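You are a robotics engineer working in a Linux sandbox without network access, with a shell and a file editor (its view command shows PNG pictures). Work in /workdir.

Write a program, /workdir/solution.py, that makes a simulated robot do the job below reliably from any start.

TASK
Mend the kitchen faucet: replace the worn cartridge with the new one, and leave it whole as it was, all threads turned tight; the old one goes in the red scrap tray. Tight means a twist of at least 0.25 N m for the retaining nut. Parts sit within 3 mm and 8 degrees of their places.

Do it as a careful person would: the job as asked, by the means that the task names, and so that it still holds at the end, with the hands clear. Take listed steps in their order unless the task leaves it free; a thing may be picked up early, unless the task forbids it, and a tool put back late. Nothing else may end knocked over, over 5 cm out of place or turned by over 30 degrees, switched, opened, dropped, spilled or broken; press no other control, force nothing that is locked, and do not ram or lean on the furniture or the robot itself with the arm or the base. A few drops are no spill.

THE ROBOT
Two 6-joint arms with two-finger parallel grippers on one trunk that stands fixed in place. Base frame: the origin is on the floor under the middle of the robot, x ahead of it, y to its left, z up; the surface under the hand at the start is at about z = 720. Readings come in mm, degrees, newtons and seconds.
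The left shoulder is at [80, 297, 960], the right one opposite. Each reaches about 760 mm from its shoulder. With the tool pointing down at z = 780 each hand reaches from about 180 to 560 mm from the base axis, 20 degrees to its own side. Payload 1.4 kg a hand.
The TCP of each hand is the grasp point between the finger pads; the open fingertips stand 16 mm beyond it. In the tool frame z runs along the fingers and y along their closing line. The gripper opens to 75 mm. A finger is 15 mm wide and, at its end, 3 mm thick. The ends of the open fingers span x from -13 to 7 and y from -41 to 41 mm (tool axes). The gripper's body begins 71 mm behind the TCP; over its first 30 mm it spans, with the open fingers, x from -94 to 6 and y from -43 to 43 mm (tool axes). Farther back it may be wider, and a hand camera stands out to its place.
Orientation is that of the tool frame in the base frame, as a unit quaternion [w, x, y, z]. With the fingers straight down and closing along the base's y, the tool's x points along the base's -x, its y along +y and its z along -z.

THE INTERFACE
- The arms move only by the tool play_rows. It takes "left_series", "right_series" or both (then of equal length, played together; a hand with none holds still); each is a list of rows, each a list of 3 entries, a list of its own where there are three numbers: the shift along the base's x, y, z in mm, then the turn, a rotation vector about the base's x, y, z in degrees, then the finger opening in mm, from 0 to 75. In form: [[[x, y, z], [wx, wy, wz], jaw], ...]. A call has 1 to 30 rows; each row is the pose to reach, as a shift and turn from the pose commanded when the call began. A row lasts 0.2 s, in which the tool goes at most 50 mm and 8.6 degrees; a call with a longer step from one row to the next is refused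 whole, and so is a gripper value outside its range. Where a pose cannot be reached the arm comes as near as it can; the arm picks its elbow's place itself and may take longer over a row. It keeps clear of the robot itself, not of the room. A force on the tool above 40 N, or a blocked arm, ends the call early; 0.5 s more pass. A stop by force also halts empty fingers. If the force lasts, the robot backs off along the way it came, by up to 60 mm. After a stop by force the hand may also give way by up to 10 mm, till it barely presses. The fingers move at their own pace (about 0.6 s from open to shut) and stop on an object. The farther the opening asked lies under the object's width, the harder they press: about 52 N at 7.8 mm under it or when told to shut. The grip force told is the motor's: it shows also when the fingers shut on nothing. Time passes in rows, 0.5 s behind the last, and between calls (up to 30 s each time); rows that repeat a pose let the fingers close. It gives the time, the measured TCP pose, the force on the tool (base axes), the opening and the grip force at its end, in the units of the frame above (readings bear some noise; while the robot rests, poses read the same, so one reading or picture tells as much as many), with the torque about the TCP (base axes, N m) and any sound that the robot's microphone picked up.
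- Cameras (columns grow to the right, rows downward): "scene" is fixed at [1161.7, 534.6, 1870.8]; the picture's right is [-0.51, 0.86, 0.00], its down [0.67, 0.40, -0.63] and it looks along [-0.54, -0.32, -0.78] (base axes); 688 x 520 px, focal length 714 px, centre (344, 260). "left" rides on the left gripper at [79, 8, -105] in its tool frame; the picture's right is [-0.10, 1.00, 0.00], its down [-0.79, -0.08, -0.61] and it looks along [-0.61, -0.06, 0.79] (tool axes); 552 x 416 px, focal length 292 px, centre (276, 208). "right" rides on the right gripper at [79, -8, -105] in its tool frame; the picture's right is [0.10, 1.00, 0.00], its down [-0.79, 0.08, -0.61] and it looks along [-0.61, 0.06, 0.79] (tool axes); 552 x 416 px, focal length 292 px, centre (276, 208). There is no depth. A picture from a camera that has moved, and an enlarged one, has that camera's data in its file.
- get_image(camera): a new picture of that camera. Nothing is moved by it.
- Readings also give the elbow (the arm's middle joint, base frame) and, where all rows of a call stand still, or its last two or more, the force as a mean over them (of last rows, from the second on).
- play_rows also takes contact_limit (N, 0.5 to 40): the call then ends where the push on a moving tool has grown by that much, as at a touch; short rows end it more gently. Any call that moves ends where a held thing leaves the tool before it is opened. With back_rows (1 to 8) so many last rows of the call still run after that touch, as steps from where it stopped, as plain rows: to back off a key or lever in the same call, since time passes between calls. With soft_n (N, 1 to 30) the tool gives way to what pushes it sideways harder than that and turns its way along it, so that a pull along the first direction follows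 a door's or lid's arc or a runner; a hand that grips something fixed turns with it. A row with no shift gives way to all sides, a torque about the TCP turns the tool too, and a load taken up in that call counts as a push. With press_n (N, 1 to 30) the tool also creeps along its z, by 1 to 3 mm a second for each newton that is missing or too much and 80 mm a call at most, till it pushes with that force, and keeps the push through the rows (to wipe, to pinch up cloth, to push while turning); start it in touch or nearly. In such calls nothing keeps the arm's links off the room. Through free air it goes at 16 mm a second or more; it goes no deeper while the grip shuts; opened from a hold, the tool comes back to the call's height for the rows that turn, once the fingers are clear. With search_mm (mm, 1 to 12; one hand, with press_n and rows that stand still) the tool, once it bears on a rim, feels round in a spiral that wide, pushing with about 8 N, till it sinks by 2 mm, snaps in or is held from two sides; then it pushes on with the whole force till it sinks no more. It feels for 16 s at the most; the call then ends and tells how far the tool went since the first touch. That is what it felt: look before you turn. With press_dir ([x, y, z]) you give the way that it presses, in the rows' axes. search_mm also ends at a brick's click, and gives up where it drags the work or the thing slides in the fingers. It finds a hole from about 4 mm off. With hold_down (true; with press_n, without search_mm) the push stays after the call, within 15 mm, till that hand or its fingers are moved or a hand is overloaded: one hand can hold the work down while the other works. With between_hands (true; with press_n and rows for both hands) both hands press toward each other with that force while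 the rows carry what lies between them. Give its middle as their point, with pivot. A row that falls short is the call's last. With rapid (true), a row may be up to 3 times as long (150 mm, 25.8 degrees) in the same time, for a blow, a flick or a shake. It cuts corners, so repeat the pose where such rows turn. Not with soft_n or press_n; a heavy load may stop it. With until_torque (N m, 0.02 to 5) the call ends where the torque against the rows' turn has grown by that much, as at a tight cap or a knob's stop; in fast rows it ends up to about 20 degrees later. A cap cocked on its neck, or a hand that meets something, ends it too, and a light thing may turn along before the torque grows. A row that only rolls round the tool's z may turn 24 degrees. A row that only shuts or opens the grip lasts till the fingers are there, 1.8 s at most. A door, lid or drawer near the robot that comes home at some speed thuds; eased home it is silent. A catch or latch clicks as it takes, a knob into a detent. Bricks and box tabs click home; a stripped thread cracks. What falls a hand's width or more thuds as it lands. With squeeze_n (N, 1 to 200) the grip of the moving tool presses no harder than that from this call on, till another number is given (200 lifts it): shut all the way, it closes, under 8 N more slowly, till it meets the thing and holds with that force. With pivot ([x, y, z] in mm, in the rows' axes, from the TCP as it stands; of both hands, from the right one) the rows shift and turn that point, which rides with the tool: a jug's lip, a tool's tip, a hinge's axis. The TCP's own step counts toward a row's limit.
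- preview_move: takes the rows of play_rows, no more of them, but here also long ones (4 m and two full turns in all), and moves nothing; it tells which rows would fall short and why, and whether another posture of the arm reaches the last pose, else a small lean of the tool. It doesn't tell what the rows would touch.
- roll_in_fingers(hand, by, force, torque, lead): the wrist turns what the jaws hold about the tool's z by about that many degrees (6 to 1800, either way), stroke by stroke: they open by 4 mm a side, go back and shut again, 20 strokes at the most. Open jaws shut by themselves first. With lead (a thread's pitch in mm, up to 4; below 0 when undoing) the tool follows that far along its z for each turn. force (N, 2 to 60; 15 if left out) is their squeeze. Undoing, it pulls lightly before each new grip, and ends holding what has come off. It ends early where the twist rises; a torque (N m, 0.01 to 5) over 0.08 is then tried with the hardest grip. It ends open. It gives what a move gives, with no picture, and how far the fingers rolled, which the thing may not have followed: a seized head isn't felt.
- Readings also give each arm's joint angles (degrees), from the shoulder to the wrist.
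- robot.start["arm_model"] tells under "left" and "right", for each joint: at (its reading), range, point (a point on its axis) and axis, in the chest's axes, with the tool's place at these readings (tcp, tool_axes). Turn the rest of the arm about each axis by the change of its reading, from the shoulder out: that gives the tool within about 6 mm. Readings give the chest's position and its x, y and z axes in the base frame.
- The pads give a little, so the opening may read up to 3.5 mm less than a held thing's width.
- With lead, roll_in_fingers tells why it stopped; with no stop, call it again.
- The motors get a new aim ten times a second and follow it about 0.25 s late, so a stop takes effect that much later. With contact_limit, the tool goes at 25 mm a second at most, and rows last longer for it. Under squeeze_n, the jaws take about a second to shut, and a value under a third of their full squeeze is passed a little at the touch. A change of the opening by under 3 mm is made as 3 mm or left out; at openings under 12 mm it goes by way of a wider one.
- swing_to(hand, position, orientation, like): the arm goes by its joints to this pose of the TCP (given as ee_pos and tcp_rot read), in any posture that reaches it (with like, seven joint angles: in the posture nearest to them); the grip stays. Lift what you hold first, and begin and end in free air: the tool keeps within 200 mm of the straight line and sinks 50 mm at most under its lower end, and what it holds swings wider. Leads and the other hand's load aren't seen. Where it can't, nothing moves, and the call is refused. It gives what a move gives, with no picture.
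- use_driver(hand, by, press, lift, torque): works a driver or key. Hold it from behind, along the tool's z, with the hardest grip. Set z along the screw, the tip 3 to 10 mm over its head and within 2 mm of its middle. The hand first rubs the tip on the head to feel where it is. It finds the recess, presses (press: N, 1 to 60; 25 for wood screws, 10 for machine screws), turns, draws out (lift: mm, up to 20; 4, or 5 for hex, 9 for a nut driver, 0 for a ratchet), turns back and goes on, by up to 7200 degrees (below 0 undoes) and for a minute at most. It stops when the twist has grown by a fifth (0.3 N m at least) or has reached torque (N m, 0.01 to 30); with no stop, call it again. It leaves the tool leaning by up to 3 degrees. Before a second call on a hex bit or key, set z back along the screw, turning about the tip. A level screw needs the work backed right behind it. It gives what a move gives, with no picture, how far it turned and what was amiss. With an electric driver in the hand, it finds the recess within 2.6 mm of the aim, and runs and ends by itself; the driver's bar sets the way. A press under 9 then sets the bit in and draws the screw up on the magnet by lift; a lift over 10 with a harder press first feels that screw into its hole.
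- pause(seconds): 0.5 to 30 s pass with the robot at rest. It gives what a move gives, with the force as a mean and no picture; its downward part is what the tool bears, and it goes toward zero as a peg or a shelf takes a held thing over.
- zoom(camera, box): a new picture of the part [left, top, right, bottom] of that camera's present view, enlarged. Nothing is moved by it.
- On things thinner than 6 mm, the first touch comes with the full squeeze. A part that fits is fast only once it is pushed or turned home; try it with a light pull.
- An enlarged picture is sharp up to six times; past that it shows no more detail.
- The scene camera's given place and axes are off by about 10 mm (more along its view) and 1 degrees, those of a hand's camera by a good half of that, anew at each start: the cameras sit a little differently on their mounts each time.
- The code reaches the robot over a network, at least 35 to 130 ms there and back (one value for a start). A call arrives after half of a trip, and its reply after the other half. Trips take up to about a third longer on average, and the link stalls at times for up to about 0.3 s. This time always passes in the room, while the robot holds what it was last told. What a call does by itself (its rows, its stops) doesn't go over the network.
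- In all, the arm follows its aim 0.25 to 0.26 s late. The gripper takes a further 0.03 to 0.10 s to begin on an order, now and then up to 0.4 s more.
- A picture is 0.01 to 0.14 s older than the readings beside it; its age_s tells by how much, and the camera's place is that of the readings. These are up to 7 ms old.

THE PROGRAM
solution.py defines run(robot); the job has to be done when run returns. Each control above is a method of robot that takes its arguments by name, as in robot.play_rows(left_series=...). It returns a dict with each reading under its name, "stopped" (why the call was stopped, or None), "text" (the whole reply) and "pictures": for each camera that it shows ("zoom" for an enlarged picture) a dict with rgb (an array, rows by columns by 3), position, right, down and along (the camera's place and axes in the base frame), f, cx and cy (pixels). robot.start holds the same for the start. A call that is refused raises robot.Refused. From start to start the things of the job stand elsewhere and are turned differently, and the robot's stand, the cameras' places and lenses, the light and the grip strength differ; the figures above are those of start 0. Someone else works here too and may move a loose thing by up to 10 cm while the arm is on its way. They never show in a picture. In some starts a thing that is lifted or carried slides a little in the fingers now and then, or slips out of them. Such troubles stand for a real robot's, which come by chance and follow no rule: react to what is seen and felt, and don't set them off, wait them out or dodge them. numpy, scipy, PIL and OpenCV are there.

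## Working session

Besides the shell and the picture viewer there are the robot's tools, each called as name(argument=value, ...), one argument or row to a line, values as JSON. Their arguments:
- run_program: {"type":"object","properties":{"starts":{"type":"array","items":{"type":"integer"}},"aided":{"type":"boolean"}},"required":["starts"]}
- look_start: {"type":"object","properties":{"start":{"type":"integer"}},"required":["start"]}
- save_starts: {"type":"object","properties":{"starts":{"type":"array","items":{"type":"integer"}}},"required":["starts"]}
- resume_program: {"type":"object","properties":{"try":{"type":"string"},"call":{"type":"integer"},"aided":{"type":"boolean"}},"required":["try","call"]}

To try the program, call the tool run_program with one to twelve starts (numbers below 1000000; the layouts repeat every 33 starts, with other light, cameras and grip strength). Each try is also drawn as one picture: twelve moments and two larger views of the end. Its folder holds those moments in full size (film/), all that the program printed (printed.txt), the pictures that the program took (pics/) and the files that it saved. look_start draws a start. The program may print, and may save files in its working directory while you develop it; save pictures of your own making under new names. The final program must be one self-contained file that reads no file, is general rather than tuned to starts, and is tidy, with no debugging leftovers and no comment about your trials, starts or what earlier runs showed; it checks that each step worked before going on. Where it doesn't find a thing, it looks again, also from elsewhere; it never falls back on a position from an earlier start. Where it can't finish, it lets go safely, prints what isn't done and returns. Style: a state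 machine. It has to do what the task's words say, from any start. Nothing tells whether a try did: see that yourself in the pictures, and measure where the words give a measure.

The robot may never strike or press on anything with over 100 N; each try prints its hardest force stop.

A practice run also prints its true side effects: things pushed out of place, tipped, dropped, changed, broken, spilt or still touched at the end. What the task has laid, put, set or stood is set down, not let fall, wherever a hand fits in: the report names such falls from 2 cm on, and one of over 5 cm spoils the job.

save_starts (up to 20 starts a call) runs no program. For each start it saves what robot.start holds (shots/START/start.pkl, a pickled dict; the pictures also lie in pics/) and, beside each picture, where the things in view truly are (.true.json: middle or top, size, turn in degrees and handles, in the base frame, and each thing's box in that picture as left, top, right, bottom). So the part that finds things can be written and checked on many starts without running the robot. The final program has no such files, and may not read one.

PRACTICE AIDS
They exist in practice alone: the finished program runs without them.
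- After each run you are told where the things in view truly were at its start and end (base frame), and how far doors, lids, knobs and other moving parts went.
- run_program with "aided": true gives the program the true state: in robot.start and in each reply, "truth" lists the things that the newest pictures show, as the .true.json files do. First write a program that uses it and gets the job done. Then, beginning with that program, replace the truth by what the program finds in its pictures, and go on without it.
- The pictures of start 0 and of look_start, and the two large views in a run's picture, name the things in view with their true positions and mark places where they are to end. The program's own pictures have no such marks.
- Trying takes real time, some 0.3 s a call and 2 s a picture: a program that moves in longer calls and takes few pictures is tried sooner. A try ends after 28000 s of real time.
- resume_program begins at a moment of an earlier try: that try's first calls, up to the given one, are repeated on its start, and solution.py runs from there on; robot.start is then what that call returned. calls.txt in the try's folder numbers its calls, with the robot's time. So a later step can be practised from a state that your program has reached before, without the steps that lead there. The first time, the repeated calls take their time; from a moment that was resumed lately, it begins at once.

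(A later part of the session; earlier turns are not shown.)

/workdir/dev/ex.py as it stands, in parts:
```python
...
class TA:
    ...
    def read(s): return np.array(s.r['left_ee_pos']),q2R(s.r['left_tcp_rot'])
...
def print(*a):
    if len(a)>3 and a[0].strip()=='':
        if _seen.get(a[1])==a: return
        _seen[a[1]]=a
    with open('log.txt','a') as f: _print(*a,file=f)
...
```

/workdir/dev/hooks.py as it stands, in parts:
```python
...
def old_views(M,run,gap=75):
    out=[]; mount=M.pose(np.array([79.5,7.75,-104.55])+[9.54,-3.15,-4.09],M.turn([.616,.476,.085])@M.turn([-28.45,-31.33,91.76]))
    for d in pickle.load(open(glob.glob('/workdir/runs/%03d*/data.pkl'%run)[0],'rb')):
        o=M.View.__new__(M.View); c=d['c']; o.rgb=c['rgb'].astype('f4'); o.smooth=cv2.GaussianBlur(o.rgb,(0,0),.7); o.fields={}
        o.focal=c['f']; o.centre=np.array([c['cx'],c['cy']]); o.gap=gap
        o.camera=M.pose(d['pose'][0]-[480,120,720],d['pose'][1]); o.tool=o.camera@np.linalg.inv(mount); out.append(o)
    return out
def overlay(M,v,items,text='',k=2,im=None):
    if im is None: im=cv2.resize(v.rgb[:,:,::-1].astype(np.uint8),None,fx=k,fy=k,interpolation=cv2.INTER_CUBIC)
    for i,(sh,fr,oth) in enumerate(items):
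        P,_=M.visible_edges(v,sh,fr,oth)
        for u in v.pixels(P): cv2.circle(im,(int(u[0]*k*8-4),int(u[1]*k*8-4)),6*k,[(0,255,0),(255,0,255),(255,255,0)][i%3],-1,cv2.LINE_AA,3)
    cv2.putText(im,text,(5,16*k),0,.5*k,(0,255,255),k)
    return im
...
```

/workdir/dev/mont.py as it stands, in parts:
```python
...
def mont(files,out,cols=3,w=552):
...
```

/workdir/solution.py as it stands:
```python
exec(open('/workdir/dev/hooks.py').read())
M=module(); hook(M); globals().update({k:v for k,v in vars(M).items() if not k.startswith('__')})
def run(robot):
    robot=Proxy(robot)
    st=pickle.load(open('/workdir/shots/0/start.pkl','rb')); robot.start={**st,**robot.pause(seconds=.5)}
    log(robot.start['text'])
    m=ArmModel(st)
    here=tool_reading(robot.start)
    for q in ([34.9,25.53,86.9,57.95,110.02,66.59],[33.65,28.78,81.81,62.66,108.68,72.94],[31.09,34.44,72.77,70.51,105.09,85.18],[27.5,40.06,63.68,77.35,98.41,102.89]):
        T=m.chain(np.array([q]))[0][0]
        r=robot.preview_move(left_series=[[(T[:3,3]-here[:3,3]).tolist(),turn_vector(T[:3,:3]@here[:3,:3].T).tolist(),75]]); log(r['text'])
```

```bash
cd /workdir; cat src/d_view.py src/e_track.py dev/hooks.py dev/dims.py
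```

```text
# ---------------------------------------------------------------- pictures

class View:
    """A picture from the hand's camera, with the true poses of tool and camera."""

    def __init__(self, picture, model, joints, gap):
        self.rgb = np.asarray(picture["rgb"], np.float32)
        self.smooth, self.fields = cv2.GaussianBlur(self.rgb, (0, 0), 0.7), {}
        self.focal, self.centre = picture["f"], np.array([picture["cx"], picture["cy"]], float)
        self.joints, self.gap = joints, gap
        self.reading = camera_reading(picture) @ inv(model.read_mount)
        self.place(model)

    def place(self, model):
        self.tool = model.corrected(self.joints, self.reading)
        self.camera = self.tool @ model.mount()

    def correct(self, change):
        self.tool, self.camera = change @ self.tool, change @ self.camera

    @property
    def eye(self):
        return self.camera[:3, 3]

    def pixels(self, points):
        seen = apply(inv(self.camera), points)
        return seen[..., :2] / np.maximum(seen[..., 2:], 1) * self.focal + self.centre

    def on_plane(self, pixels, height):
        flat = (np.asarray(pixels, float) - self.centre) / self.focal
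        rays = np.concatenate([flat, np.ones_like(flat[..., :1])], -1) @ self.camera[:3, :3].T
        return self.eye + rays * (height - self.eye[2]) / np.minimum(rays[..., 2:], -1e-3)

    def shows(self, points, margin=3):
        """Which points lie in the picture and not behind the hand."""
        pixels = self.pixels(points)
        inside = ((pixels > margin) & (pixels < np.array(self.rgb.shape[1::-1]) - margin)).all(-1)
        eye, ends = apply(inv(self.tool), self.eye), apply(inv(self.tool), points)
        rays = ends - eye
        for distance in np.arange(85.0, 175.0, 3.0):
            x, y, z = np.moveaxis(eye + rays * np.minimum(1, distance / norm(rays, axis=-1, keepdims=True)), -1, 0)
            back, out = FINGERTIP + 1 - z, abs(y) - self.gap / 2
            finger = (back > 0) & (out > -0.5) & (out < 6 + 0.45 * back) & (x < 11) & (x > -7 - 0.9 * back)
            inside &= ~(finger | (z < -62) & (x < 15))
        return inside

    def edge_field(self, blur):
        """For each pixel, three numbers that tell how clear an edge lies there, and which way."""
        if blur not in self.fields:
            image = cv2.GaussianBlur(self.rgb, (0, 0), blur)
            x, y = (cv2.Sobel(image, -1, *order, scale=blur / 8) for order in ((1, 0), (0, 1)))
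            xx, yy, xy = (x * x).sum(2), (y * y).sum(2), (x * y).sum(2)
            scale = 1 / (xx + yy + 9)
            self.fields[blur] = -1.5 * (xx + yy) * scale, 2.5 * (xx - yy) * scale, 5 * xy * scale
        return self.fields[blur]

    def colours(self, points, image=None):
        """Colours at an array of points with two or three dimensions."""
        pixels = (self.pixels(points) - 0.5).astype(np.float32)
        grid = pixels if pixels.ndim == 3 else pixels[None]
        found = cv2.remap(self.rgb if image is None else image, grid, None, cv2.INTER_LINEAR,
                          borderMode=cv2.BORDER_REPLICATE)
        return found if pixels.ndim == 3 else found[0]


def level_grid(middle, half, step):
    line = np.arange(-half, half + step / 2, step)
    x, y = np.meshgrid(line, line, indexing="ij")
    return np.stack([x, y, 0 * x], -1) + middle


def is_wood(rgb):
    r, g, b = np.moveaxis(rgb + 1, -1, 0)
    return (r > 90) & (g > 0.68 * r) & (g < 1.02 * r) & (b < 0.85 * g)


def find_board_holes(view, middle, within):
    """The indices and pixels of the board's holes, if its middle lies within so far of a point."""
    step, light = 0.8, view.rgb[..., 0] + view.rgb[..., 1] + 8
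    grid = level_grid([*middle[:2], BOARD_TOP], within + 70, step)
    plan = np.log(view.colours(grid, light))
    radius = norm(level_grid([0, 0, 0], 7.2, step), axis=2)
    depth = (cv2.erode(plan, ((radius > 5.2) & (radius < 6.6)).astype(np.uint8))
             - cv2.dilate(plan, (radius < 2).astype(np.uint8)))
    depth = cv2.GaussianBlur(depth, (0, 0), 1)
    peaks = grid[(depth == ndimage.maximum_filter(depth, 9)) & (depth > 0.25)]
    patch = level_grid([0, 0, 0], 6.6, 0.3)
    radius = norm(patch, axis=2)
    rim, spots = (radius > 5.2) & (radius < 6.5), []
    for spot in peaks:
        for _ in range(2):
            seen = view.colours(spot + patch, light)
            bright, dark = np.median(seen[rim]), np.median(seen[radius < 2])
            weight = np.clip(((bright - seen) / max(bright - dark, 1) - 0.3) / 0.4, 1e-6, 1) * (radius < 5.5)
            spot = spot + np.average(patch, (0, 1), np.repeat(weight[..., None], 3, 2))
        around = spot + 6 * along(np.arange(0, 360, 20))
        if (2.9 < 0.3 * np.sqrt(weight.sum() / np.pi) < 4.8 and is_wood(view.colours(around)).mean() > 0.9
                and view.shows(around).all()):
            spots.append(spot)
    spots, best = np.reshape(spots, (-1, 3)), (0, [], np.zeros((0, 2)))
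    for centre in (spots[:, None] - BOARD_HOLES).reshape(-1, 3):
        away = norm((centre - middle)[:2]) / within
        apart = norm(spots[:, None] - BOARD_HOLES - centre, axis=2)
        holes = np.flatnonzero(apart.min(0) < 18)
        if away < 1 and len(holes) - away > best[0]:
            best = len(holes) - away, holes, view.pixels(spots[apart.argmin(0)[holes]])
    return best[1:]


# ---------------------------------------------------------------- fitting shapes to pictures

class Shape:
    """A thing's solids and sharp edges.

    tubes: (inner radius, outer radius, bottom, top) round the z axis.
    circles: (radius, x, y, z) of level edges.
    blocks: (lower corners, upper corners) of convex prisms, counter-clockwise.
    """

    def __init__(self, tubes=(), circles=(), blocks=()):
        self.tubes, self.faces = tubes, []
        points, tangents = [], []
        for radius, *middle in circles:
            angles = np.linspace(0, 360, 16 + 3 * round(radius), endpoint=False)
            points.append(middle + radius * along(angles))
            tangents.append(along(angles + 90))
        for low, high in blocks:
            next_low, next_high = np.roll(low, -1, 0), np.roll(high, -1, 0)
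            for start, end in zip(np.r_[low, high, low], np.r_[next_low, next_high, high]):
                count = round(np.sqrt(norm(end - start)) * 1.8)
                points.append(np.linspace(start, end, count + 2)[1:-1])
                tangents.append(np.tile(unit(end - start), (count, 1)))
            lid = np.cross(high[1] - high[0], high[2] - high[1])
            normals = unit(np.r_[np.cross(next_low - low, high - low), [lid, -lid]])
            self.faces.append((normals, (normals * np.r_[low, high[:1], low[:1]]).sum(1)))
        self.points, self.tangents = np.concatenate(points), np.concatenate(tangents)

    def edges(self, eye):
        """Points and tangents of the sharp edges and of the round walls' outlines."""
        points, tangents = [self.points], [self.tangents]
        for _, radius, bottom, top in self.tubes:
            spread = np.degrees(np.arccos(min(1.0, radius / norm(eye[:2]))))
            heights = np.linspace(bottom, top, 2 + round((top - bottom) / 2.5))[1:-1, None] * UP
            for side in (-1, 1):
                points.append(radius * along(heading(eye) + side * spread) + heights)
                tangents.append(np.tile(UP, (len(heights), 1)))
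        return np.concatenate(points), np.concatenate(tangents)

    def contains(self, points, skin=0.2):
        radii, heights = np.hypot(points[..., 0], points[..., 1]), points[..., 2]
        inside = np.zeros(heights.shape, bool)
        for inner, outer, bottom, top in self.tubes:
            inside |= (radii >= inner) & (radii < outer - skin) & (heights > bottom) & (heights < top - skin)
        for normals, offsets in self.faces:
            inside |= (points @ normals.T < offsets - skin).all(-1)
        return inside


def visible_edges(view, shape, frame, others=()):
    """The edge points that the view shows, and the direction across each edge."""
    points, tangents = shape.edges(apply(inv(frame), view.eye))
    points, tangents = apply(frame, points), tangents @ frame[:3, :3].T
    rays = unit(view.eye - points)
    probes = points[:, None] + rays[:, None] * np.geomspace(0.8, 260, 60)[:, None]
    across = np.cross(rays, tangents)
    seen = view.shows(points) & (norm(across, axis=1) > 0.3)
    for solid, place in ((shape, frame), *others):
        seen &= ~solid.contains(apply(inv(place), probes)).any(1)
    return points[seen], unit(across[seen])


def edge_agreement(view, points, across, blur, shifts):
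    """For each shift in pixels, how well the picture's edges lie along the given ones, from 0 to 1."""
    a, b, c = view.edge_field(blur)
    pixels = view.pixels(points)
    x, y = unit(view.pixels(points + 0.1 * across) - pixels).T
    column, row = np.moveaxis((pixels + shifts[:, None]).astype(int), -1, 0)
    at = np.clip(row, 0, a.shape[0] - 1), np.clip(column, 0, a.shape[1] - 1)
    return np.maximum(a[at] + b[at] * (x * x - y * y) + c[at] * 2 * x * y, 0).mean(1)


def search(view, shape, frames, reach, level, others=()):
    """The best of some poses, shifted by up to reach mm: on the level, or else across the view."""
    best = -1.0, frames[0]
    for frame in frames:
        points, across = visible_edges(view, shape, frame, others)
        if len(points) < 20:
            continue
        points, across = points[::1 + len(points) // 160], across[::1 + len(points) // 160]
        middle = points.mean(0)
        ray = unit(middle - view.eye)
        side = unit(np.cross(ray, UP + [1e-3, 0, 0]))
        step = max(reach / 20, 0.8 * norm(middle - view.eye) / view.focal)
        shifts = level_grid([0, 0, 0], reach, step).reshape(-1, 3)[:, :2]
        shifts = shifts @ np.array([side, np.cross(side, UP if level else ray)])
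        blur = round(max(1.0, 0.7 * step * view.focal / norm(middle - view.eye)))
        scores = edge_agreement(view, points, across, blur, view.pixels(middle + shifts) - view.pixels(middle))
        if scores.max() > best[0]:
            best = scores.max(), shifted(frame, shifts[scores.argmax()])
    return best[1]


def edge_offsets(view, points, across, window):
    """How far across each edge point the picture's edge lies, and how clear it is, from 0 to 1."""
    pixel = norm(points - view.eye, axis=1).mean() / view.focal
    window = max(window, 2 * pixel)
    offsets = np.arange(-window - 2 * pixel, window + 2 * pixel, pixel / 3)
    colours = view.colours(points[:, None] + offsets[:, None] * across[:, None], view.smooth)
    slope = 3 * norm(ndimage.gaussian_filter1d(colours, 2, axis=1, order=1), axis=2)
    peaks = (slope == ndimage.maximum_filter1d(slope, 5, axis=1)) & (abs(offsets) < window)
    choice = (peaks * np.sqrt(slope) * np.exp(-1.2 * (offsets / window) ** 2)).argmax(1)
    strength = (peaks * slope)[np.arange(len(points)), choice]
    return offsets[choice], strength ** 2 / (strength ** 2 + 16), window


def track(view, shape, frame, spread, others=(), axes=np.eye(3), window=1.8):
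    """Fits a shape's pose to the picture's edges. Returns the pose and a score from 0 to 1.

    spread tells how far the pose may be off: three shifts and three turns, in the given axes.
    """
    start, change = frame, np.zeros(6)
    for share in (1, 0.8, 0.6, 0.45, 0.35, 0.3):
        points, across = visible_edges(view, shape, frame, others)
        if len(points) < 20:
            return start, 0.0
        if share == 1:
            pivot = points.mean(0)
        offsets, clear, width = edge_offsets(view, points, across, max(0.5, window * share))
        slopes = np.c_[across @ axes, np.radians(np.cross(points - pivot - axes @ change[:3], across)) @ axes]
        wanted = offsets + slopes @ change
        for _ in range(4):
            weight = clear / (1 + ((wanted - slopes @ change) / (0.3 * width)) ** 2) ** 2 / (0.7 * width) ** 2
            normal = slopes.T @ (weight[:, None] * slopes) + np.diag(np.power(spread, -2.0))
            change = np.linalg.solve(normal, slopes.T @ (weight * wanted))
        frame = pose(pivot + axes @ change[:3], turn(axes @ change[3:])) @ shifted(start, -pivot)
    points, across = visible_edges(view, shape, frame, others)
    if len(points) < 20:
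        return start, 0.0
    blur = round(max(1.0, 0.2 * view.focal / norm(pivot - view.eye)))
    return frame, edge_agreement(view, points, across, blur, np.zeros((1, 2)))[0]


"""Dev wrapper: builds the program from src/, logs calls, keeps views, allows resuming."""
import sys,os,glob,pickle,types,time,traceback
import numpy as np, cv2
np.set_printoptions(precision=2, suppress=True, linewidth=220)
def build(): return ''.join(open(f).read() for f in sorted(glob.glob('/workdir/src/*.py')))
def module(text=None):
    M=types.ModuleType('prog'); sys.modules['prog']=M
    text=text or build(); open('/tmp/prog_%d.py'%os.getpid(),'w').write(text)
    exec(compile(text,'/tmp/prog_%d.py'%os.getpid(),'exec'),M.__dict__); return M
def log(*a):
    with open('log.txt','a') as f: print(*a,file=f)
class Proxy:
    def __init__(s,robot): s.r=robot; s.start=robot.start; s.Refused=robot.Refused; s.n=0; s.seen={}; s.truth={}
    def __getattr__(s,name):
        f=getattr(s.r,name)
        def call(**kw):
            r=f(**kw); s.n+=1; s.kw=kw
            for t in r.get('truth') or []: s.truth[t['name']]=t
            return r
        return call
def callers():
    L=[f.name for f in traceback.extract_stack() if 'prog_' in f.filename or f.filename.endswith('solution.py')]
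    return '/'.join([n for n in L if n not in('run','play','follow','move','nudge','<module>','<lambda>','<listcomp>')][-2:])
def hook(M):
    play=M.Arm.play
    def p(s,poses,**o):
        try: return play(s,poses,**o)
        finally:
            r=s.reply; T=s.tool; e=M.tool_reading(r)[:3,3]-poses[-1][:3,3]
            extra=[l[:60]+(l[60:] if "reach" in l else "") for l in r['text'].split('\n') if not l.startswith(('left_','right_','chest','t:','left joints'))]
            log('#%d %.0fs'%(s.robot.n,r['t']),callers(),'p',T[:3,3].round(1),M.hand_angles(T).round(1),'e',e.round(1),'F',r['left_ft_force'],'Mz',r['left_moment'][2],'gap',r['left_finger_gap'],*extra)
    M.Arm.play=p
    look=M.Arm.look; M.VIEWS=[]
    def l(s,*a,**k):
        v=look(s,*a,**k); v.n=s.robot.n
        M.VIEWS.append(dict(n=v.n,focal=v.focal,centre=v.centre,joints=v.joints,gap=v.gap,reading=v.reading,tool=v.tool,camera=v.camera,who=callers(),truth=dict(s.robot.truth)))
        pickle.dump(M.VIEWS,open('views.pkl','wb')); return v
    M.Arm.look=l
def views(M,run):
    d=glob.glob('/workdir/runs/%03d_*'%run)[0]; V=pickle.load(open(d+'/views.pkl','rb'))
    fs=sorted([f for f in glob.glob(d+'/pics/*.png') if '/000_' not in f and ('left' in f or 'zoom' in f)],key=lambda f:int(os.path.basename(f).split('_')[0]))[-len(V):]
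    out=[]
    for v,f in zip(V,fs):
        o=M.View.__new__(M.View); o.__dict__.update(v); o.rgb=cv2.imread(f)[:,:,::-1].astype('f4'); o.file=f; o.smooth=cv2.GaussianBlur(o.rgb,(0,0),.7); o.fields={}; out.append(o)
    return out

def old_views(M,run,gap=75):
    out=[]; mount=M.pose(np.array([79.5,7.75,-104.55])+[9.54,-3.15,-4.09],M.turn([.616,.476,.085])@M.turn([-28.45,-31.33,91.76]))
    for d in pickle.load(open(glob.glob('/workdir/runs/%03d*/data.pkl'%run)[0],'rb')):
        o=M.View.__new__(M.View); c=d['c']; o.rgb=c['rgb'].astype('f4'); o.smooth=cv2.GaussianBlur(o.rgb,(0,0),.7); o.fields={}
        o.focal=c['f']; o.centre=np.array([c['cx'],c['cy']]); o.gap=gap
        o.camera=M.pose(d['pose'][0]-[480,120,720],d['pose'][1]); o.tool=o.camera@np.linalg.inv(mount); out.append(o)
    return out
def overlay(M,v,items,text='',k=2,im=None):
    if im is None: im=cv2.resize(v.rgb[:,:,::-1].astype(np.uint8),None,fx=k,fy=k,interpolation=cv2.INTER_CUBIC)
    for i,(sh,fr,oth) in enumerate(items):
        P,_=M.visible_edges(v,sh,fr,oth)
        for u in v.pixels(P): cv2.circle(im,(int(u[0]*k*8-4),int(u[1]*k*8-4)),6*k,[(0,255,0),(255,0,255),(255,255,0)][i%3],-1,cv2.LINE_AA,3)
    cv2.putText(im,text,(5,16*k),0,.5*k,(0,255,255),k)
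    return im
sys.path.insert(0,'/workdir/dev'); from mont import mont
exec(open('/workdir/dev/hooks.py').read()); M=module(); globals().update({k:v for k,v in vars(M).items() if not k.startswith('__')})
def prism(sides,radius,bottom,top):
    c=radius/np.cos(np.pi/sides)*along((np.arange(sides)+.5)*360/sides); return c+bottom*UP,c+top*UP
def bar(x,y,z0,z1,rise=0):
    c=np.array([[x[0],y[0],0],[x[1],y[0],rise],[x[1],y[1],rise],[x[0],y[1],0.]]); return c+z0*UP,c+z1*UP
def fitdims(make,th,obs,free,rounds=4,win=(1.5,1,.6,.5)):
    """obs: list of [view,frame,spread,others]"""
    th=dict(th)
    for w in win:
        sh=make(**th); data=[]
        for o in obs:
            v,fr,sp,oth=o[:4]; o[1],sc=track(v,sh,fr,sp,oth,window=max(w,.8)); fr=o[1]
            eye=apply(inv(fr),v.eye); allp=apply(fr,sh.edges(eye)[0]); P,A=visible_edges(v,sh,fr,oth)
            idx=[np.argmin(norm(allp-p,axis=1)) for p in P]
            off,cl,wd=edge_offsets(v,P,A,w)
            Jd=[]
            for k in free:
                for d in (.01,-.01):
                    p2=apply(fr,make(**{**th,k:th[k]+d}).edges(eye)[0])
                    if len(p2)==len(allp): break
                Jd.append(((p2-allp)[idx]*A).sum(1)/d)
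            data.append((np.array(Jd).T,np.c_[A,np.radians(np.cross(P-P.mean(0),A))],off,cl,sp,wd,sc))
        n=len(free); N=n+6*len(data); x=np.zeros(N)
        for it in range(6):
            H=np.eye(N)*0; g=np.zeros(N); H[:n,:n]+=np.eye(n)/1.5**2
            for i,(Jd,Jp,off,cl,sp,wd,sc) in enumerate(data):
                J=np.zeros((len(off),N)); J[:,:n]=Jd; J[:,n+6*i:n+6*i+6]=Jp
                wt=cl/(1+((off-J@x)/(.4*wd))**2)**2/(.5*wd)**2; H+=J.T@(wt[:,None]*J); g+=J.T@(wt*off)
                H[n+6*i:n+6*i+6,n+6*i:n+6*i+6]+=np.diag(np.power(sp,-2.))
            x=np.linalg.solve(H,g)
        for k,d in zip(free,x): th[k]=round(th[k]+d,2)
        sd=np.sqrt(np.diag(inv(H)))[:n]
    print({k:(float(th[k]),round(float(s),2)) for k,s in zip(free,sd)}); print('scores',np.array([d[-1] for d in data]))
    return th
BASE=Shape(tubes=[(0,27.9,24,74)],circles=[(3.73,*h) for h in BOARD_HOLES]+[(38.1,0,0,19),(27.7,0,0,73.9)],blocks=[bar((-69.5,69.5),(-59.5,59.5),0,17.9)])
def anchor(v,oth=()):
    fr,sc=track(v,BASE,search(v,BASE,[np.eye(4)],2,False,oth),[.7,.7,.7,.15,.15,.15],oth,window=1.2); v.correct(inv(fr)); return fr[:3,3],round(sc,2)
```

```bash
cd /workdir; cat dev/calib_try.py dev/ex.py dev/mont.py dev/last.sh; cat tmp/c1.py; cat tmp/d1.py tmp/d2.py; cat solution.py | head -60
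```

```text
exec(open('/workdir/dev/hooks.py').read())
M=module(); hook(M); globals().update({k:v for k,v in vars(M).items() if not k.startswith('__')})
def run(robot):
    robot=Proxy(robot)
    here=tool_reading(robot.start,'right')[:3,3]; goal=np.array([270,-340,1060.])
    way=[np.array([0,0,goal[2]-here[2]])*i/3 for i in (1,2,3)]+[np.r_[(goal-here)[:2]*i/9,goal[2]-here[2]] for i in range(1,10)]
    robot.play_rows(right_series=[[w.tolist(),[0,0,0],75] for w in way])
    a=Arm(robot); m=a.model
    for x,y in ((420,150),(380,150),(450,80)):
        a.travel(hand_pose([x,y,250],-10,4),250); v=a.look()
        h,u=find_board_holes(v,np.array([480,140,0]),220); log('holes',h)
        if len(h)>=3: m.add_sighting(v,h,u); break
    log(m.fitted)
    b=heading(-m.shoulder)
    for yaw,pitch,dist,side,z in ((0,16,330,0,0),(-60,20,290,0,0),(-100,10,290,0,0),(-40,-5,300,0,0),(0,40,330,0,0),(50,25,290,0,0),(100,10,290,0,0),(40,-5,300,0,0),(0,5,270,-60,0),(0,5,270,60,0),(0,-15,300,0,0)):
        best=None
        for back in np.arange(0,150,10):
            T=hand_pose([0,0,0],b+yaw,pitch); C=T@m.mount()
            ray=C[:3,:3]@unit(np.array([0,-.27,1]))
            p=np.array([0,0,18])-ray*dist-C[:3,3]+along(b+yaw+90)*side-along(b)*back
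            p[2]=max(p[2],195); T=shifted(T,p)
            if m.ease([T])[0]>8: break
        a.travel(T,195); v=a.look()
        h,u=find_board_holes(v,np.zeros(3),45); log('holes',h,'back',back,'pre',norm(v.on_plane(u,18)-BOARD_HOLES[h],axis=1))
        if len(h): m.add_sighting(v,h,u)
        log(m.fitted)
    pickle.dump(m.fitted,open('fitted.pkl','wb'))
    a.travel(hand_pose([-40,90,190],b,20),190)
    for i in range(2): a.nudge([0,0,-20],step=3,contact_limit=3)
    a.nudge([0,0,20],step=3,contact_limit=3); a.nudge([0,0,-20],step=3,contact_limit=3)
    for ax in range(3):
        for s in (1,-1):
            for i in range(4): a.nudge(np.eye(3)[ax]*s)
exec(open('/workdir/dev/ba.py').read())
X0=np.array([0.038,0.914,-2.129,0.895,1.223,1.831, 0,-0.019,0.348,0.182,0.394,0.091, 9.541,-3.155,-4.086,0.616,0.476,0.085]); OFF=np.array([2.6,-.75,.25])
K=Kin(pickle.load(open('/workdir/shots/0/start.pkl','rb')))
def tfk(q):
    p,R=K.fk(q+X0[:6]+X0[6:12]*grav(K,q)); return p+OFF,R
def ik(p,R,q,f=None):
    f=f or K.fk; q=np.array(q,float)
    for it in range(30):
        p1,R1=f(q); e=np.r_[p-p1,np.radians(logR(R@R1.T))*200]
        if abs(e).max()<.02: break
        _,_,pts,axs,_=K.fk(q,True)
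        Jm=np.vstack([np.cross(axs,p1-pts).T,axs.T*200])
        d=np.degrees(np.linalg.solve(Jm.T@Jm+np.eye(6),Jm.T@e)); q+=d/max(1,abs(d).max()/20)
    return q,abs(e).max()
class TA:
    def __init__(s,robot):
        s.robot=robot; s.r=dict(robot.start)
        if 'left_ee_pos' not in s.r: s.r.update(robot.pause(seconds=.5))
        s.cp,s.cR=s.read(); s.jaw=s.r['left_finger_gap'] if s.r['left_gripper_force']<3 else 0; s.data=[]
    def read(s): return np.array(s.r['left_ee_pos']),q2R(s.r['left_tcp_rot'])
    def q(s): return np.array(s.r['left_joint angles'])[J]
    def pose(s): return tfk(s.q())
    def note(s,tag,r):
        s.r.update(r); p,R=s.pose(); pr,Rr=s.read()
        extra=[l for l in r['text'].split('\n') if not l.startswith(('left_','right_','chest','t:','left joints'))]
        print(tag,r.get('t'),'p',p,'rot',logR(R@DOWN.T),'err',pr-s.cp,logR(Rr@s.cR.T),'F',r.get('left_ft_force'),'M',r.get('left_moment'),'gap',r.get('left_finger_gap'),r.get('left_gripper_force'),extra)
    def path(s,poses,jaw=None,hold=1,tag='go',**kw):
        if jaw is not None: s.jaw=jaw
        q=s.q(); L=[]
        for p,R in poses:
            q,e=ik(np.array(p,float),R,q,tfk)
            assert e<1 and (q>K.range[:,0]).all() and (q<K.range[:,1]).all(),(p,q,e)
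            L.append(K.fk(q))
        L+=[L[-1]]*hold
        while L:
            rows=[[list(p-s.cp),list(logR(R@s.cR.T)),s.jaw] for p,R in L[:30]]
            r=s.robot.play_rows(left_series=rows,**kw); s.cp,s.cR=L[:30][-1]; L=L[30:]
            s.note(tag,r)
            assert 'out of reach' not in r['text'], r['text']
            if r['stopped']: s.cp,s.cR=s.read(); break
        return r
    def cmd(s): return tfk(ik(s.cp,s.cR,s.q())[0])
    def go(s,p=None,R=None,v=30,w=7,**kw):
        p0,R0=s.cmd(); p=p0 if p is None else np.array(p,float); R=R0 if R is None else R
        d=p-p0; t=logR(R@R0.T); n=max(1,int(np.ceil(max(np.linalg.norm(d)/v,np.linalg.norm(t)/w))))
        return s.path([(p0+d*i/n,rv(t*i/n)@R0) for i in range(1,n+1)],**kw)
    def by(s,d,**kw): return s.go(s.cmd()[0]+d,**kw)
    def cam(s,c):
        o,C=true_cam(K,dict(q=s.q(),c=c),X0); return o+OFF,C
    def pic(s,P=None,half=45):
        if P is None: r=s.robot.get_image(camera='left'); c=r['pictures']['left']
        else:
            p,R=s.pose(); o=p+R@(MOUNT_P+X0[12:15]); C=R@rv(X0[15:18])@MOUNT_R
            u=proj(dict(f=292.2,cx=276,cy=208),P,(o,C)); h=half*292/np.linalg.norm(np.array(P)-o)
            r=s.robot.zoom(camera='left',box=[int(max(0,u[0]-h*1.33)),int(max(0,u[1]-h)),int(min(552,u[0]+h*1.33)),int(min(416,u[1]+h))]); c=r['pictures']['zoom']
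        s.data.append(dict(c=c,q=s.q(),pose=s.cam(c),truth=r.get('truth'))); s.truth(r)
        pickle.dump(s.data,open('data.pkl','wb'))
    def scene(s,P,half=60):
        c=pickle.load(open('/workdir/shots/0/start.pkl','rb'))['pictures']['scene']; u=proj(c,np.array(P)+[20,-12,0]); h=half*.5
        r=s.robot.zoom(camera='scene',box=[int(u[0]-h*1.33),int(u[1]-h),int(u[0]+h*1.33),int(u[1]+h)]); s.truth(r)
    def truth(s,r):
        for t in r.get('truth') or []:
            if not any(w in t['name'] for w in ('tray','leaflet','trim','spacer','corner')): print('      ',t['name'],t.get('centre',t.get('top')),t['size'],'yaw',t['yaw'],'tilt',t.get('tilt'),t.get('foot_top_z'))
F=np.array([480,120,0.])
def at(z,x=0,y=0): return F+[x,y,z]
_print=print
_seen={}
def print(*a):
    if len(a)>3 and a[0].strip()=='':
        if _seen.get(a[1])==a: return
        _seen[a[1]]=a
    with open('log.txt','a') as f: _print(*a,file=f)
def turn(a,z,y0,y1,pitch=12,z1=None,w=8,**kw):
    n=max(1,int(np.ceil(abs(y1-y0)/w))); z1=z if z1 is None else z1
    return a.path([(at(z+(z1-z)*i/n),ori(y0+(y1-y0)*i/n,pitch)) for i in range(1,n+1)],**kw)
def still(a,n=3,tag='still',**kw):
    r=a.robot.play_rows(left_series=[[[0,0,0],[0,0,0],a.jaw]]*n,**kw); a.note(tag,r); a.cp,a.cR=a.read(); return r
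def servo(a,p,R=None,tol=.5,n=6,tag='servo'):
    for i in range(n):
        e=np.array(p)-a.pose()[0]
        if np.linalg.norm(e[:2])<tol and abs(e[2])<1.5: break
        a.go(a.cmd()[0]+e*.9,R,tag=tag)
import sys,cv2,numpy as np,glob,os
def mont(files,out,cols=3,w=552):
    ims=[]
    for f in files:
        im=cv2.imread(f) if isinstance(f,str) else f
        h=int(round(w*416/552))
        im=cv2.resize(im,(w,h),interpolation=cv2.INTER_AREA)
        if isinstance(f,str): cv2.putText(im,os.path.basename(f)[:-4],(5,18),0,.6,(0,255,0),2)
        ims.append(im)
    while len(ims)%cols: ims.append(np.zeros_like(ims[0]))
    cv2.imwrite(out,np.vstack([np.hstack(ims[i:i+cols]) for i in range(0,len(ims),cols)]))
if __name__=='__main__':
    mont(sys.argv[3:],'/workdir/tmp/m.png',int(sys.argv[1]),int(sys.argv[2]))
cd /workdir; R=$(ls -d runs/* | tail -1); echo $R; cat $R/log.txt; python3 dev/mont.py ${1:-4} ${2:-490} $(ls $R/pics/*.png | grep -v /000_ | tail -n ${3:-20})
exec(open('/workdir/dev/dims.py').read())
m=ArmModel(pickle.load(open('shots/0/start.pkl','rb')))
def viewpose(yaw,pitch,dist,side=0):
    b=heading(-m.shoulder)
    for back in np.arange(0,150,10):
        T=hand_pose([0,0,0],b+yaw,pitch); C=T@m.mount()
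        ray=C[:3,:3]@unit(np.array([0,-.2,1]))
        p=np.array([0,0,50])-ray*dist-C[:3,3]+along(b+yaw+90)*side-along(b)*back
        p[2]=max(p[2],190); T=shifted(T,p)
        if m.ease([T])[0]>6:
            s=apply(inv(T@m.mount()),np.array([[0,0,18],[0,0,120.]])); u=s[:,:2]/s[:,2:]
            return T if abs(u[0,0])<.7 and u[0,1]>-.6 and u[0,1]<.05 else None
def six(A,B): return np.r_[A[:3,3]-B[:3,3],turn_vector(A[:3,:3]@B[:3,:3].T)]
def info(T):
    q=m.solve([T])[0]; f=lambda q,x: m.true_tools(q,x)[0]@m.mount(x); C=f(q,m.fitted)
    g=lambda q,x: six(C@inv(f(q,x))@pose([0,0,50]),pose([0,0,50]))
    Jx=np.array([g(q,m.fitted+.01*e)/.01 for e in np.eye(21)]).T; Jq=np.array([g(q+.1*e,m.fitted) for e in np.eye(6)]).T
    S=Jq@Jq.T+np.diag([.15]*3+[.07]*3)**2
    return Jx.T@inv(S)@Jx
def outJ():
    f=lambda x: six(m.mount()@inv(m.mount(x)),np.eye(4))
    A=np.array([f(m.fitted+.01*e)/.01 for e in np.eye(21)]).T
    L=[A]
    for T in (hand_pose([0,0,110],-20,22),hand_pose([-100,130,25],0,16),hand_pose([120,-120,70],-30,40)):
        q=m.solve([T])[0]; L.append(np.array([six(m.true_tools(q,m.fitted+.01*e)[0],m.true_tools(q)[0])/.01 for e in np.eye(21)]).T)
    return L
for F in ((480,120),(530,70),(430,220)):
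    m.fitted[:2]=F; O=outJ(); C={}
    for yaw in (-105,-70,-35,0,35,70,105):
        for pitch in (-15,0,15,30,45,55):
            for dist in (240,320,400):
                for side in (-80,0,80):
                    T=viewpose(yaw,pitch,dist,side)
                    if T is not None: C[yaw,pitch,dist,side]=(info(T),T)
    H=np.diag(m.SPREAD**-2.)
    cost=lambda H:sum(np.trace(o[:3]@inv(H)@o[:3].T)*w for o,w in zip(O,(1,.5,.1,.05)))
    print(F,len(C))
    for i in range(10):
        k=min(C,key=lambda k:cost(H+C[k][0])); H=H+C[k][0]
        print(k,C[k][1][:3,3].round(),*[np.sqrt(np.diag(o@inv(H)@o.T))[:n] for o,n in zip(O,(6,3,3,3))]); del C[k]
exec(open('/workdir/dev/dims.py').read())
def base(bx,by,bz,hr,hx,hy,fr,fz,br,bt,nr,ni,nf,wr):
    return Shape(tubes=[(0,wr,24,74),(18.2,21,74,88)],circles=[(hr,i*hx,j*hy,bz) for i in(-1,1) for j in(-1,1)]+[(fr,0,0,fz),(br,0,0,bt),(nr,0,0,88),(ni,0,0,88),(nf,0,0,74)],blocks=[bar((-bx,bx),(-by,by),0,bz)])
th=dict(bx=70,by=60,bz=18,hr=3.8,hx=58,hy=48,fr=38,fz=19,br=27.7,bt=74,nr=20.9,ni=18.2,nf=21,wr=28)
V=old_views(M,13,45)[1:4]+old_views(M,13,23)[8:]+old_views(M,11,23)[-1:]
cart=Shape(tubes=[(0,17.5,0,34),(0,12,34,55)],circles=[(17.5,0,0,0)],blocks=[prism(4,5.5,55,80)])
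oth=[(),(),(),[(cart,upright([-56,115,123]))],[(cart,upright([-1,0,127]))],[(cart,upright([-4,1,96]))],[(cart,upright([-1,0,130]))]]
obs=[[v,search(v,base(**th),[np.eye(4)],3,False,o),[1,1,1,.2,.2,.2],o] for v,o in zip(V,oth)]
th=fitdims(base,th,obs,['bx','by','bz','hr','fr','fz','br','bt','nr','ni','nf','wr'])
for o in obs: print(o[1][:3,3],turn_vector(o[1][:3,:3]))
mont([overlay(M,o[0],[(base(**th),o[1],o[3])]) for o in obs[:6]],'tmp/m.png',3,660)
exec(open('/workdir/dev/dims.py').read())
def dome(wr,tr,tz,hr,br): return Shape(tubes=[(0,wr,0,40),(12.5,24,40,45)],circles=[(tr,0,0,tz),(hr,0,0,tz),(br,0,0,0)])
th=dict(wr=28,tr=24,tz=45,hr=12.7,br=27.8)
cart=Shape(tubes=[(0,17.5,0,34),(0,12,34,55)],circles=[(17.5,0,0,0)],blocks=[prism(4,5.5,55,80)]); C=[(cart,upright([0,0,60]))]
V6=old_views(M,6); V7=old_views(M,7,55); V8=old_views(M,8,55)
obs=[]
for v in (V6[8],V7[0],V6[4]):
    print(anchor(v,C+[(dome(**th),upright([0,0,74]))])); obs.append([v,upright([0,0,74]),[.3,.3,.1,.1,.1,.1],C])
v=V8[1]; obs.append([v,search(v,dome(**th),[upright([326-480,260-120,0])],6,True),[3,3,.7,.2,.2,.2],()])
v=V7[1]; obs.append([v,search(v,dome(**th),[upright([0,0,z]) for z in (86,90,94)],4,False),[1,1,3,1,1,1],C])
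th=fitdims(dome,th,obs,['wr','tr','tz','hr','br'])
for o in obs: print(o[1][:3,3],turn_vector(o[1][:3,:3]))
ims=[overlay(M,o[0],[(dome(**th),o[1],o[3])]) for o in obs]
def lever(wr,cr,cz,tr,tz,br,x0,x1,w,z0,z1,rise):
    return Shape(tubes=[(0,wr,0,cz),(0,15,cz,26)],circles=[(cr,0,0,cz),(tr,0,0,tz),(br,0,0,0)],blocks=[bar((x0,x1),(-w,w),z0,z1,rise)])
th=dict(wr=18,cr=18,cz=22.5,tr=15,tz=26,br=17.8,x0=16,x1=90,w=8,z0=14,z1=21,rise=12)
L=pose([0,0,119],turn([0,0,90])@turn([0,3,0])); D=[(dome(28,24,45,12.7,27.8),upright([0,0,74]))]
V6[1].gap=60; V6[2].gap=V6[3].gap=V6[4].gap=V6[5].gap=35
obs=[]
for v in V6[:3]:
    print(anchor(v,D+[(lever(**th),L)])); obs.append([v,search(v,lever(**th),[L],3,False),[1,1,.5,1.5,1.5,2],()])
print(lever(**th).points.shape)
ims+=[overlay(M,o[0],[(lever(**th),o[1],o[3])]) for o in obs]
v=old_views(M,11)[5+2]
for v,P in ((old_views(M,11)[6],[69,145,-128]),):
    T=upright([P[0],P[1],0],P[2]-90)
    ims.append(overlay(M,v,[]))
mont(ims,'tmp/m.png',3,660)
exec(open('/workdir/dev/hooks.py').read())
M=module(); hook(M); globals().update({k:v for k,v in vars(M).items() if not k.startswith('__')})
def run(robot):
    robot=Proxy(robot)
    st=pickle.load(open('/workdir/shots/0/start.pkl','rb')); robot.start={**st,**robot.pause(seconds=.5)}
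    log(robot.start['text'])
    m=ArmModel(st)
    here=tool_reading(robot.start)
    for q in ([34.9,25.53,86.9,57.95,110.02,66.59],[33.65,28.78,81.81,62.66,108.68,72.94],[31.09,34.44,72.77,70.51,105.09,85.18],[27.5,40.06,63.68,77.35,98.41,102.89]):
        T=m.chain(np.array([q]))[0][0]
        r=robot.preview_move(left_series=[[(T[:3,3]-here[:3,3]).tolist(),turn_vector(T[:3,:3]@here[:3,:3].T).tolist(),75]]); log(r['text'])
```

```bash
cd /workdir; ls shots/0 shots/0/* ; cat shots/0/pics/*scene.true.json | head -150; for r in runs/*; do echo $r $(ls $r/pics 2>/dev/null | wc -l) $(ls $r | tr '\n' ' '); done
```

```text
shots/0/start.pkl

shots/0:
pics
start.pkl

shots/0/pics:
000_left.json
000_left.png
000_left.true.json
000_right.json
000_right.png
000_right.true.json
000_scene.json
000_scene.png
000_scene.true.json
{"time_s": 0.0, "things": [{"name": "new cartridge", "centre": [425.0, 233.0, 760.0], "size": [35.0, 38.0, 80.0], "yaw": 15.0, "tilt": 0, "foot_top_z": [720.0, 800.0], "box": [383, 297, 403, 331]}, {"name": "dome cover", "centre": [480.0, 120.0, 817.0], "size": [56.0, 56.0, 45.0], "yaw": 180.0, "tilt": 0, "foot_top_z": [794.0, 839.0], "box": [314, 273, 344, 307]}, {"name": "lever handle", "centre": [480.0, 156.0, 857.0], "size": [36.0, 108.0, 33.0], "yaw": 180.0, "tilt": 3, "foot_top_z": [837.0, 876.0], "box": [319, 264, 373, 296]}, {"name": "red scrap tray", "top": [330.0, -30.0, 724.0], "size": [116.0, 86.0], "yaw": 177.0}, {"name": "scrap tray", "centre": [330.0, -30.0, 737.0], "size": [130.0, 100.0, 35.0], "yaw": 177.0, "tilt": 0, "foot_top_z": [720.0, 755.0], "box": [270, 201, 342, 265]}, {"name": "faucet leaflet", "centre": [632.0, -142.0, 853.0], "size": [420.0, 193.0, 265.0], "yaw": 173.0, "tilt": 0, "foot_top_z": [720.0, 985.0], "box": [25, 143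, 282, 414]}]}runs/001_start0 24 calls.txt film film.png pics printed.txt solution.py
runs/003_start0 32 calls.txt data.pkl film film.png pics printed.txt solution.py
runs/004_start0 58 calls.txt data.pkl film film.png pics printed.txt solution.py
runs/005_start0 32 calls.txt data.pkl film film.png pics printed.txt solution.py
runs/006_start0 32 calls.txt data.pkl film film.png pics printed.txt solution.py
runs/007_start0 8 calls.txt data.pkl film film.png log.txt pics printed.txt solution.py
runs/008_start0 26 calls.txt data.pkl film film.png log.txt pics printed.txt solution.py
runs/009_start0 16 calls.txt data.pkl film film.png log.txt pics printed.txt solution.py
runs/010_start0 16 calls.txt data.pkl film film.png log.txt pics printed.txt solution.py
runs/011_start0 26 calls.txt data.pkl film film.png log.txt pics printed.txt solution.py
runs/012_start0 4 calls.txt data.pkl film film.png log.txt pics printed.txt solution.py
runs/013_start0 24 calls.txt data.pkl film film.png log.txt pics printed.txt solution.py
runs/014_start0 6 calls.txt data.pkl film film.png log.txt pics printed.txt solution.py
runs/015_start0 2 calls.txt film film.png log.txt pics printed.txt solution.py
runs/016_start0 20 calls.txt film film.png log.txt pics printed.txt solution.py views.pkl
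runs/016_start11 10 calls.txt film film.png log.txt pics printed.txt solution.py views.pkl
runs/016_start14 10 calls.txt film film.png log.txt pics printed.txt solution.py views.pkl
runs/016_start3 30 calls.txt film film.png fitted.pkl log.txt pics printed.txt solution.py views.pkl
runs/017_start0 2 calls.txt film film.png log.txt pics printed.txt solution.py
```

View /workdir/start0/pics/000_scene.png

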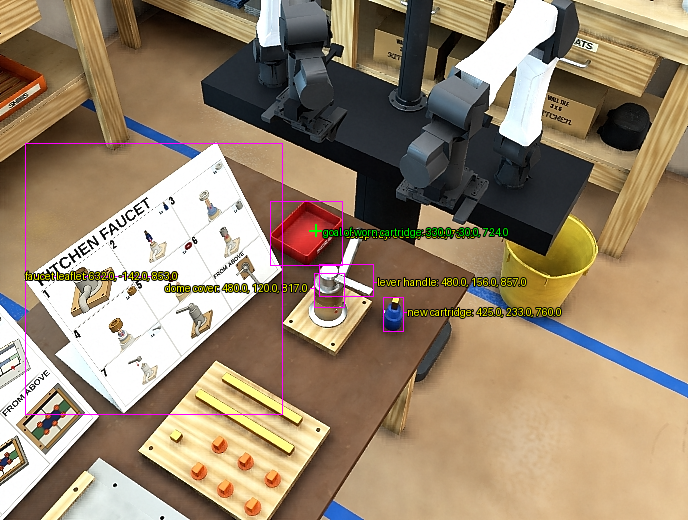

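View /workdir/tmp/all_scene.png

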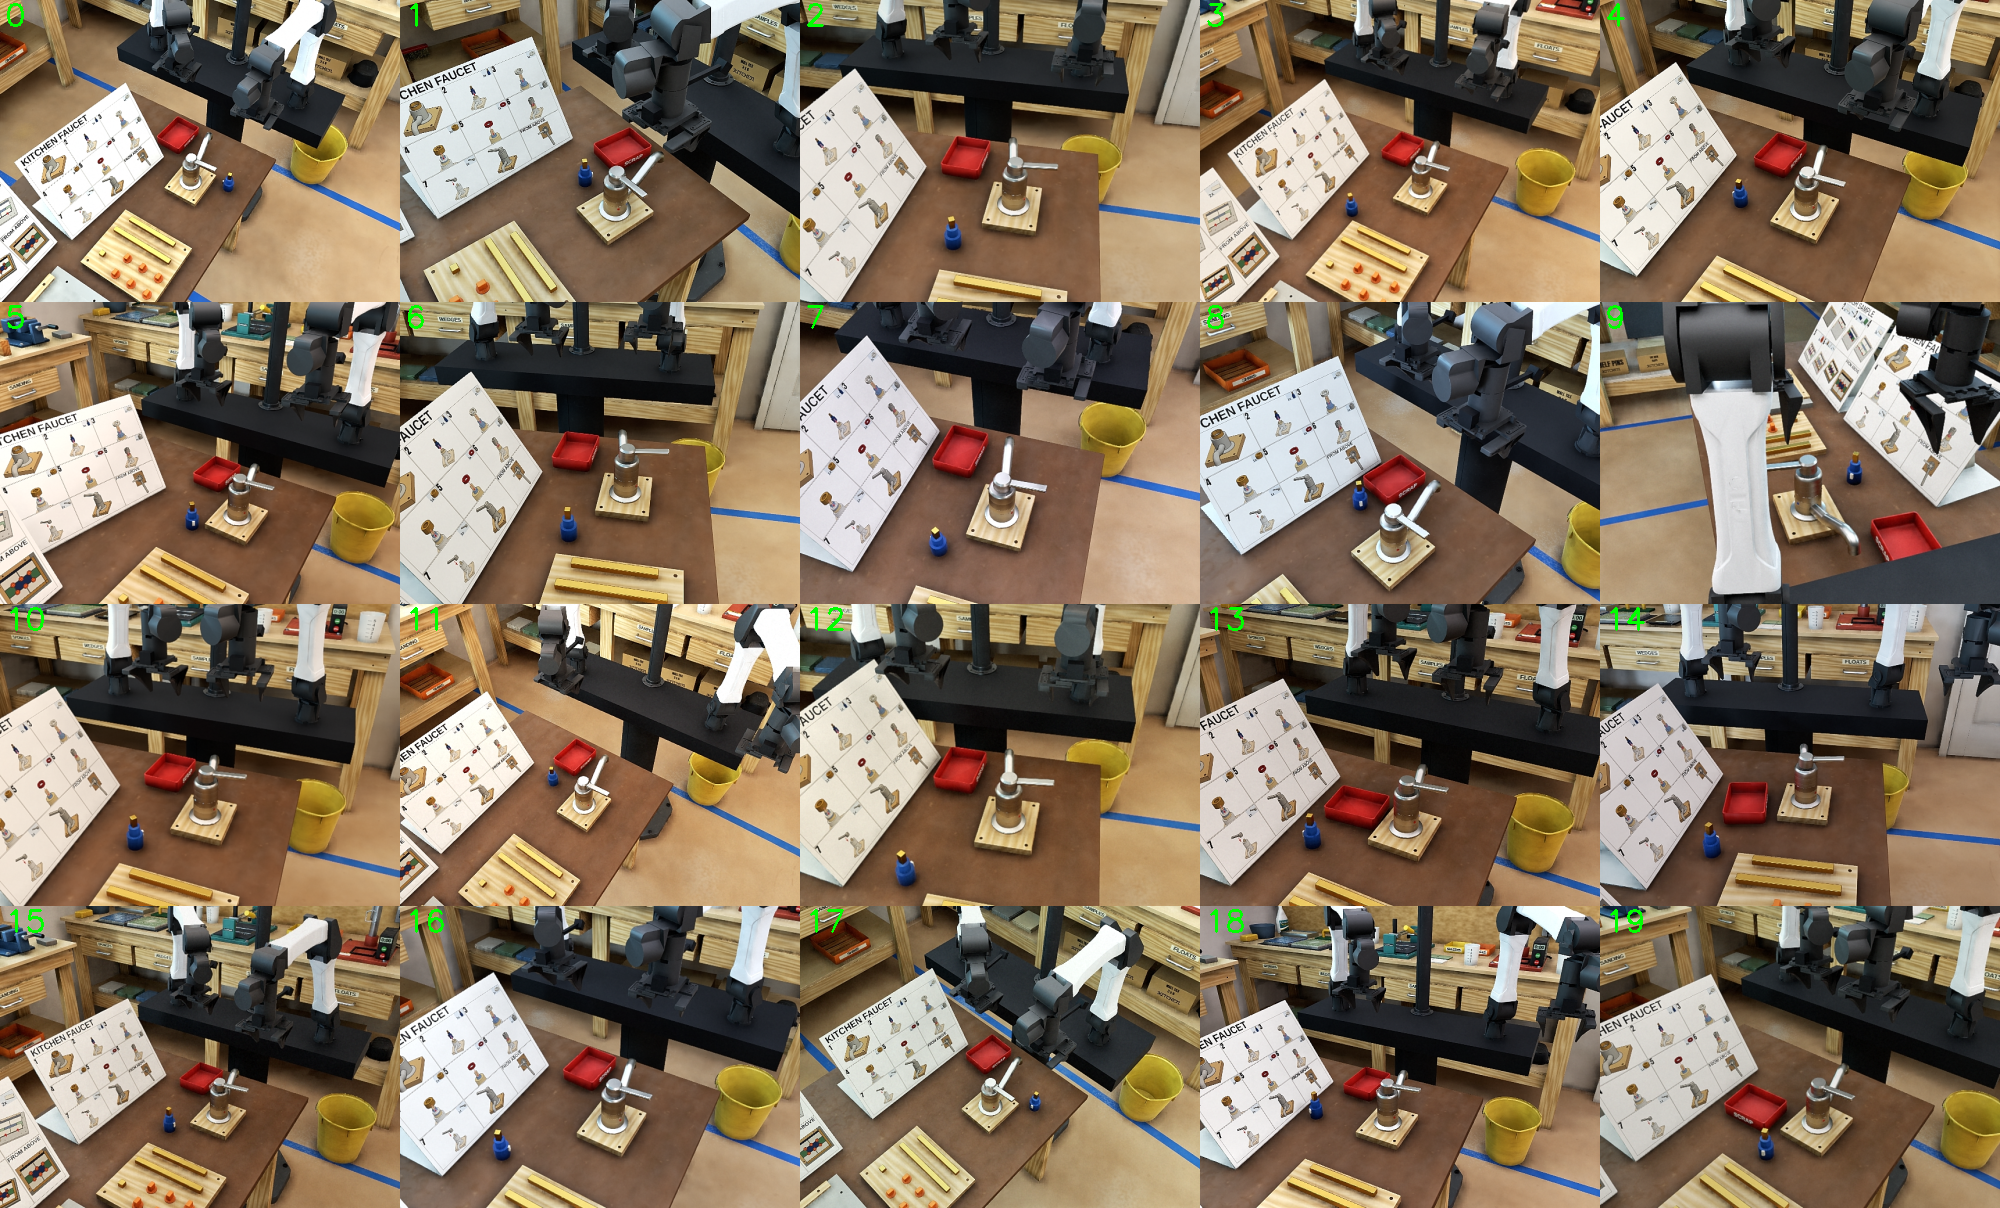

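```bash
cd /workdir; cat > tmp/s1.py <<'E'
exec(open('/workdir/dev/dims.py').read())
ims=[]
for r in (6,7,8,9,10,11,12,13,14):
    for i,v in enumerate(old_views(M,r)):
        ims.append(overlay(M,v,[],'%d.%d'%(r,i),k=1))
print(len(ims))
mont(ims[:30],'tmp/m.png',6,330); mont(ims[30:],'tmp/m2.png',6,330)
E
python3 tmp/s1.py
```

```text
59
```

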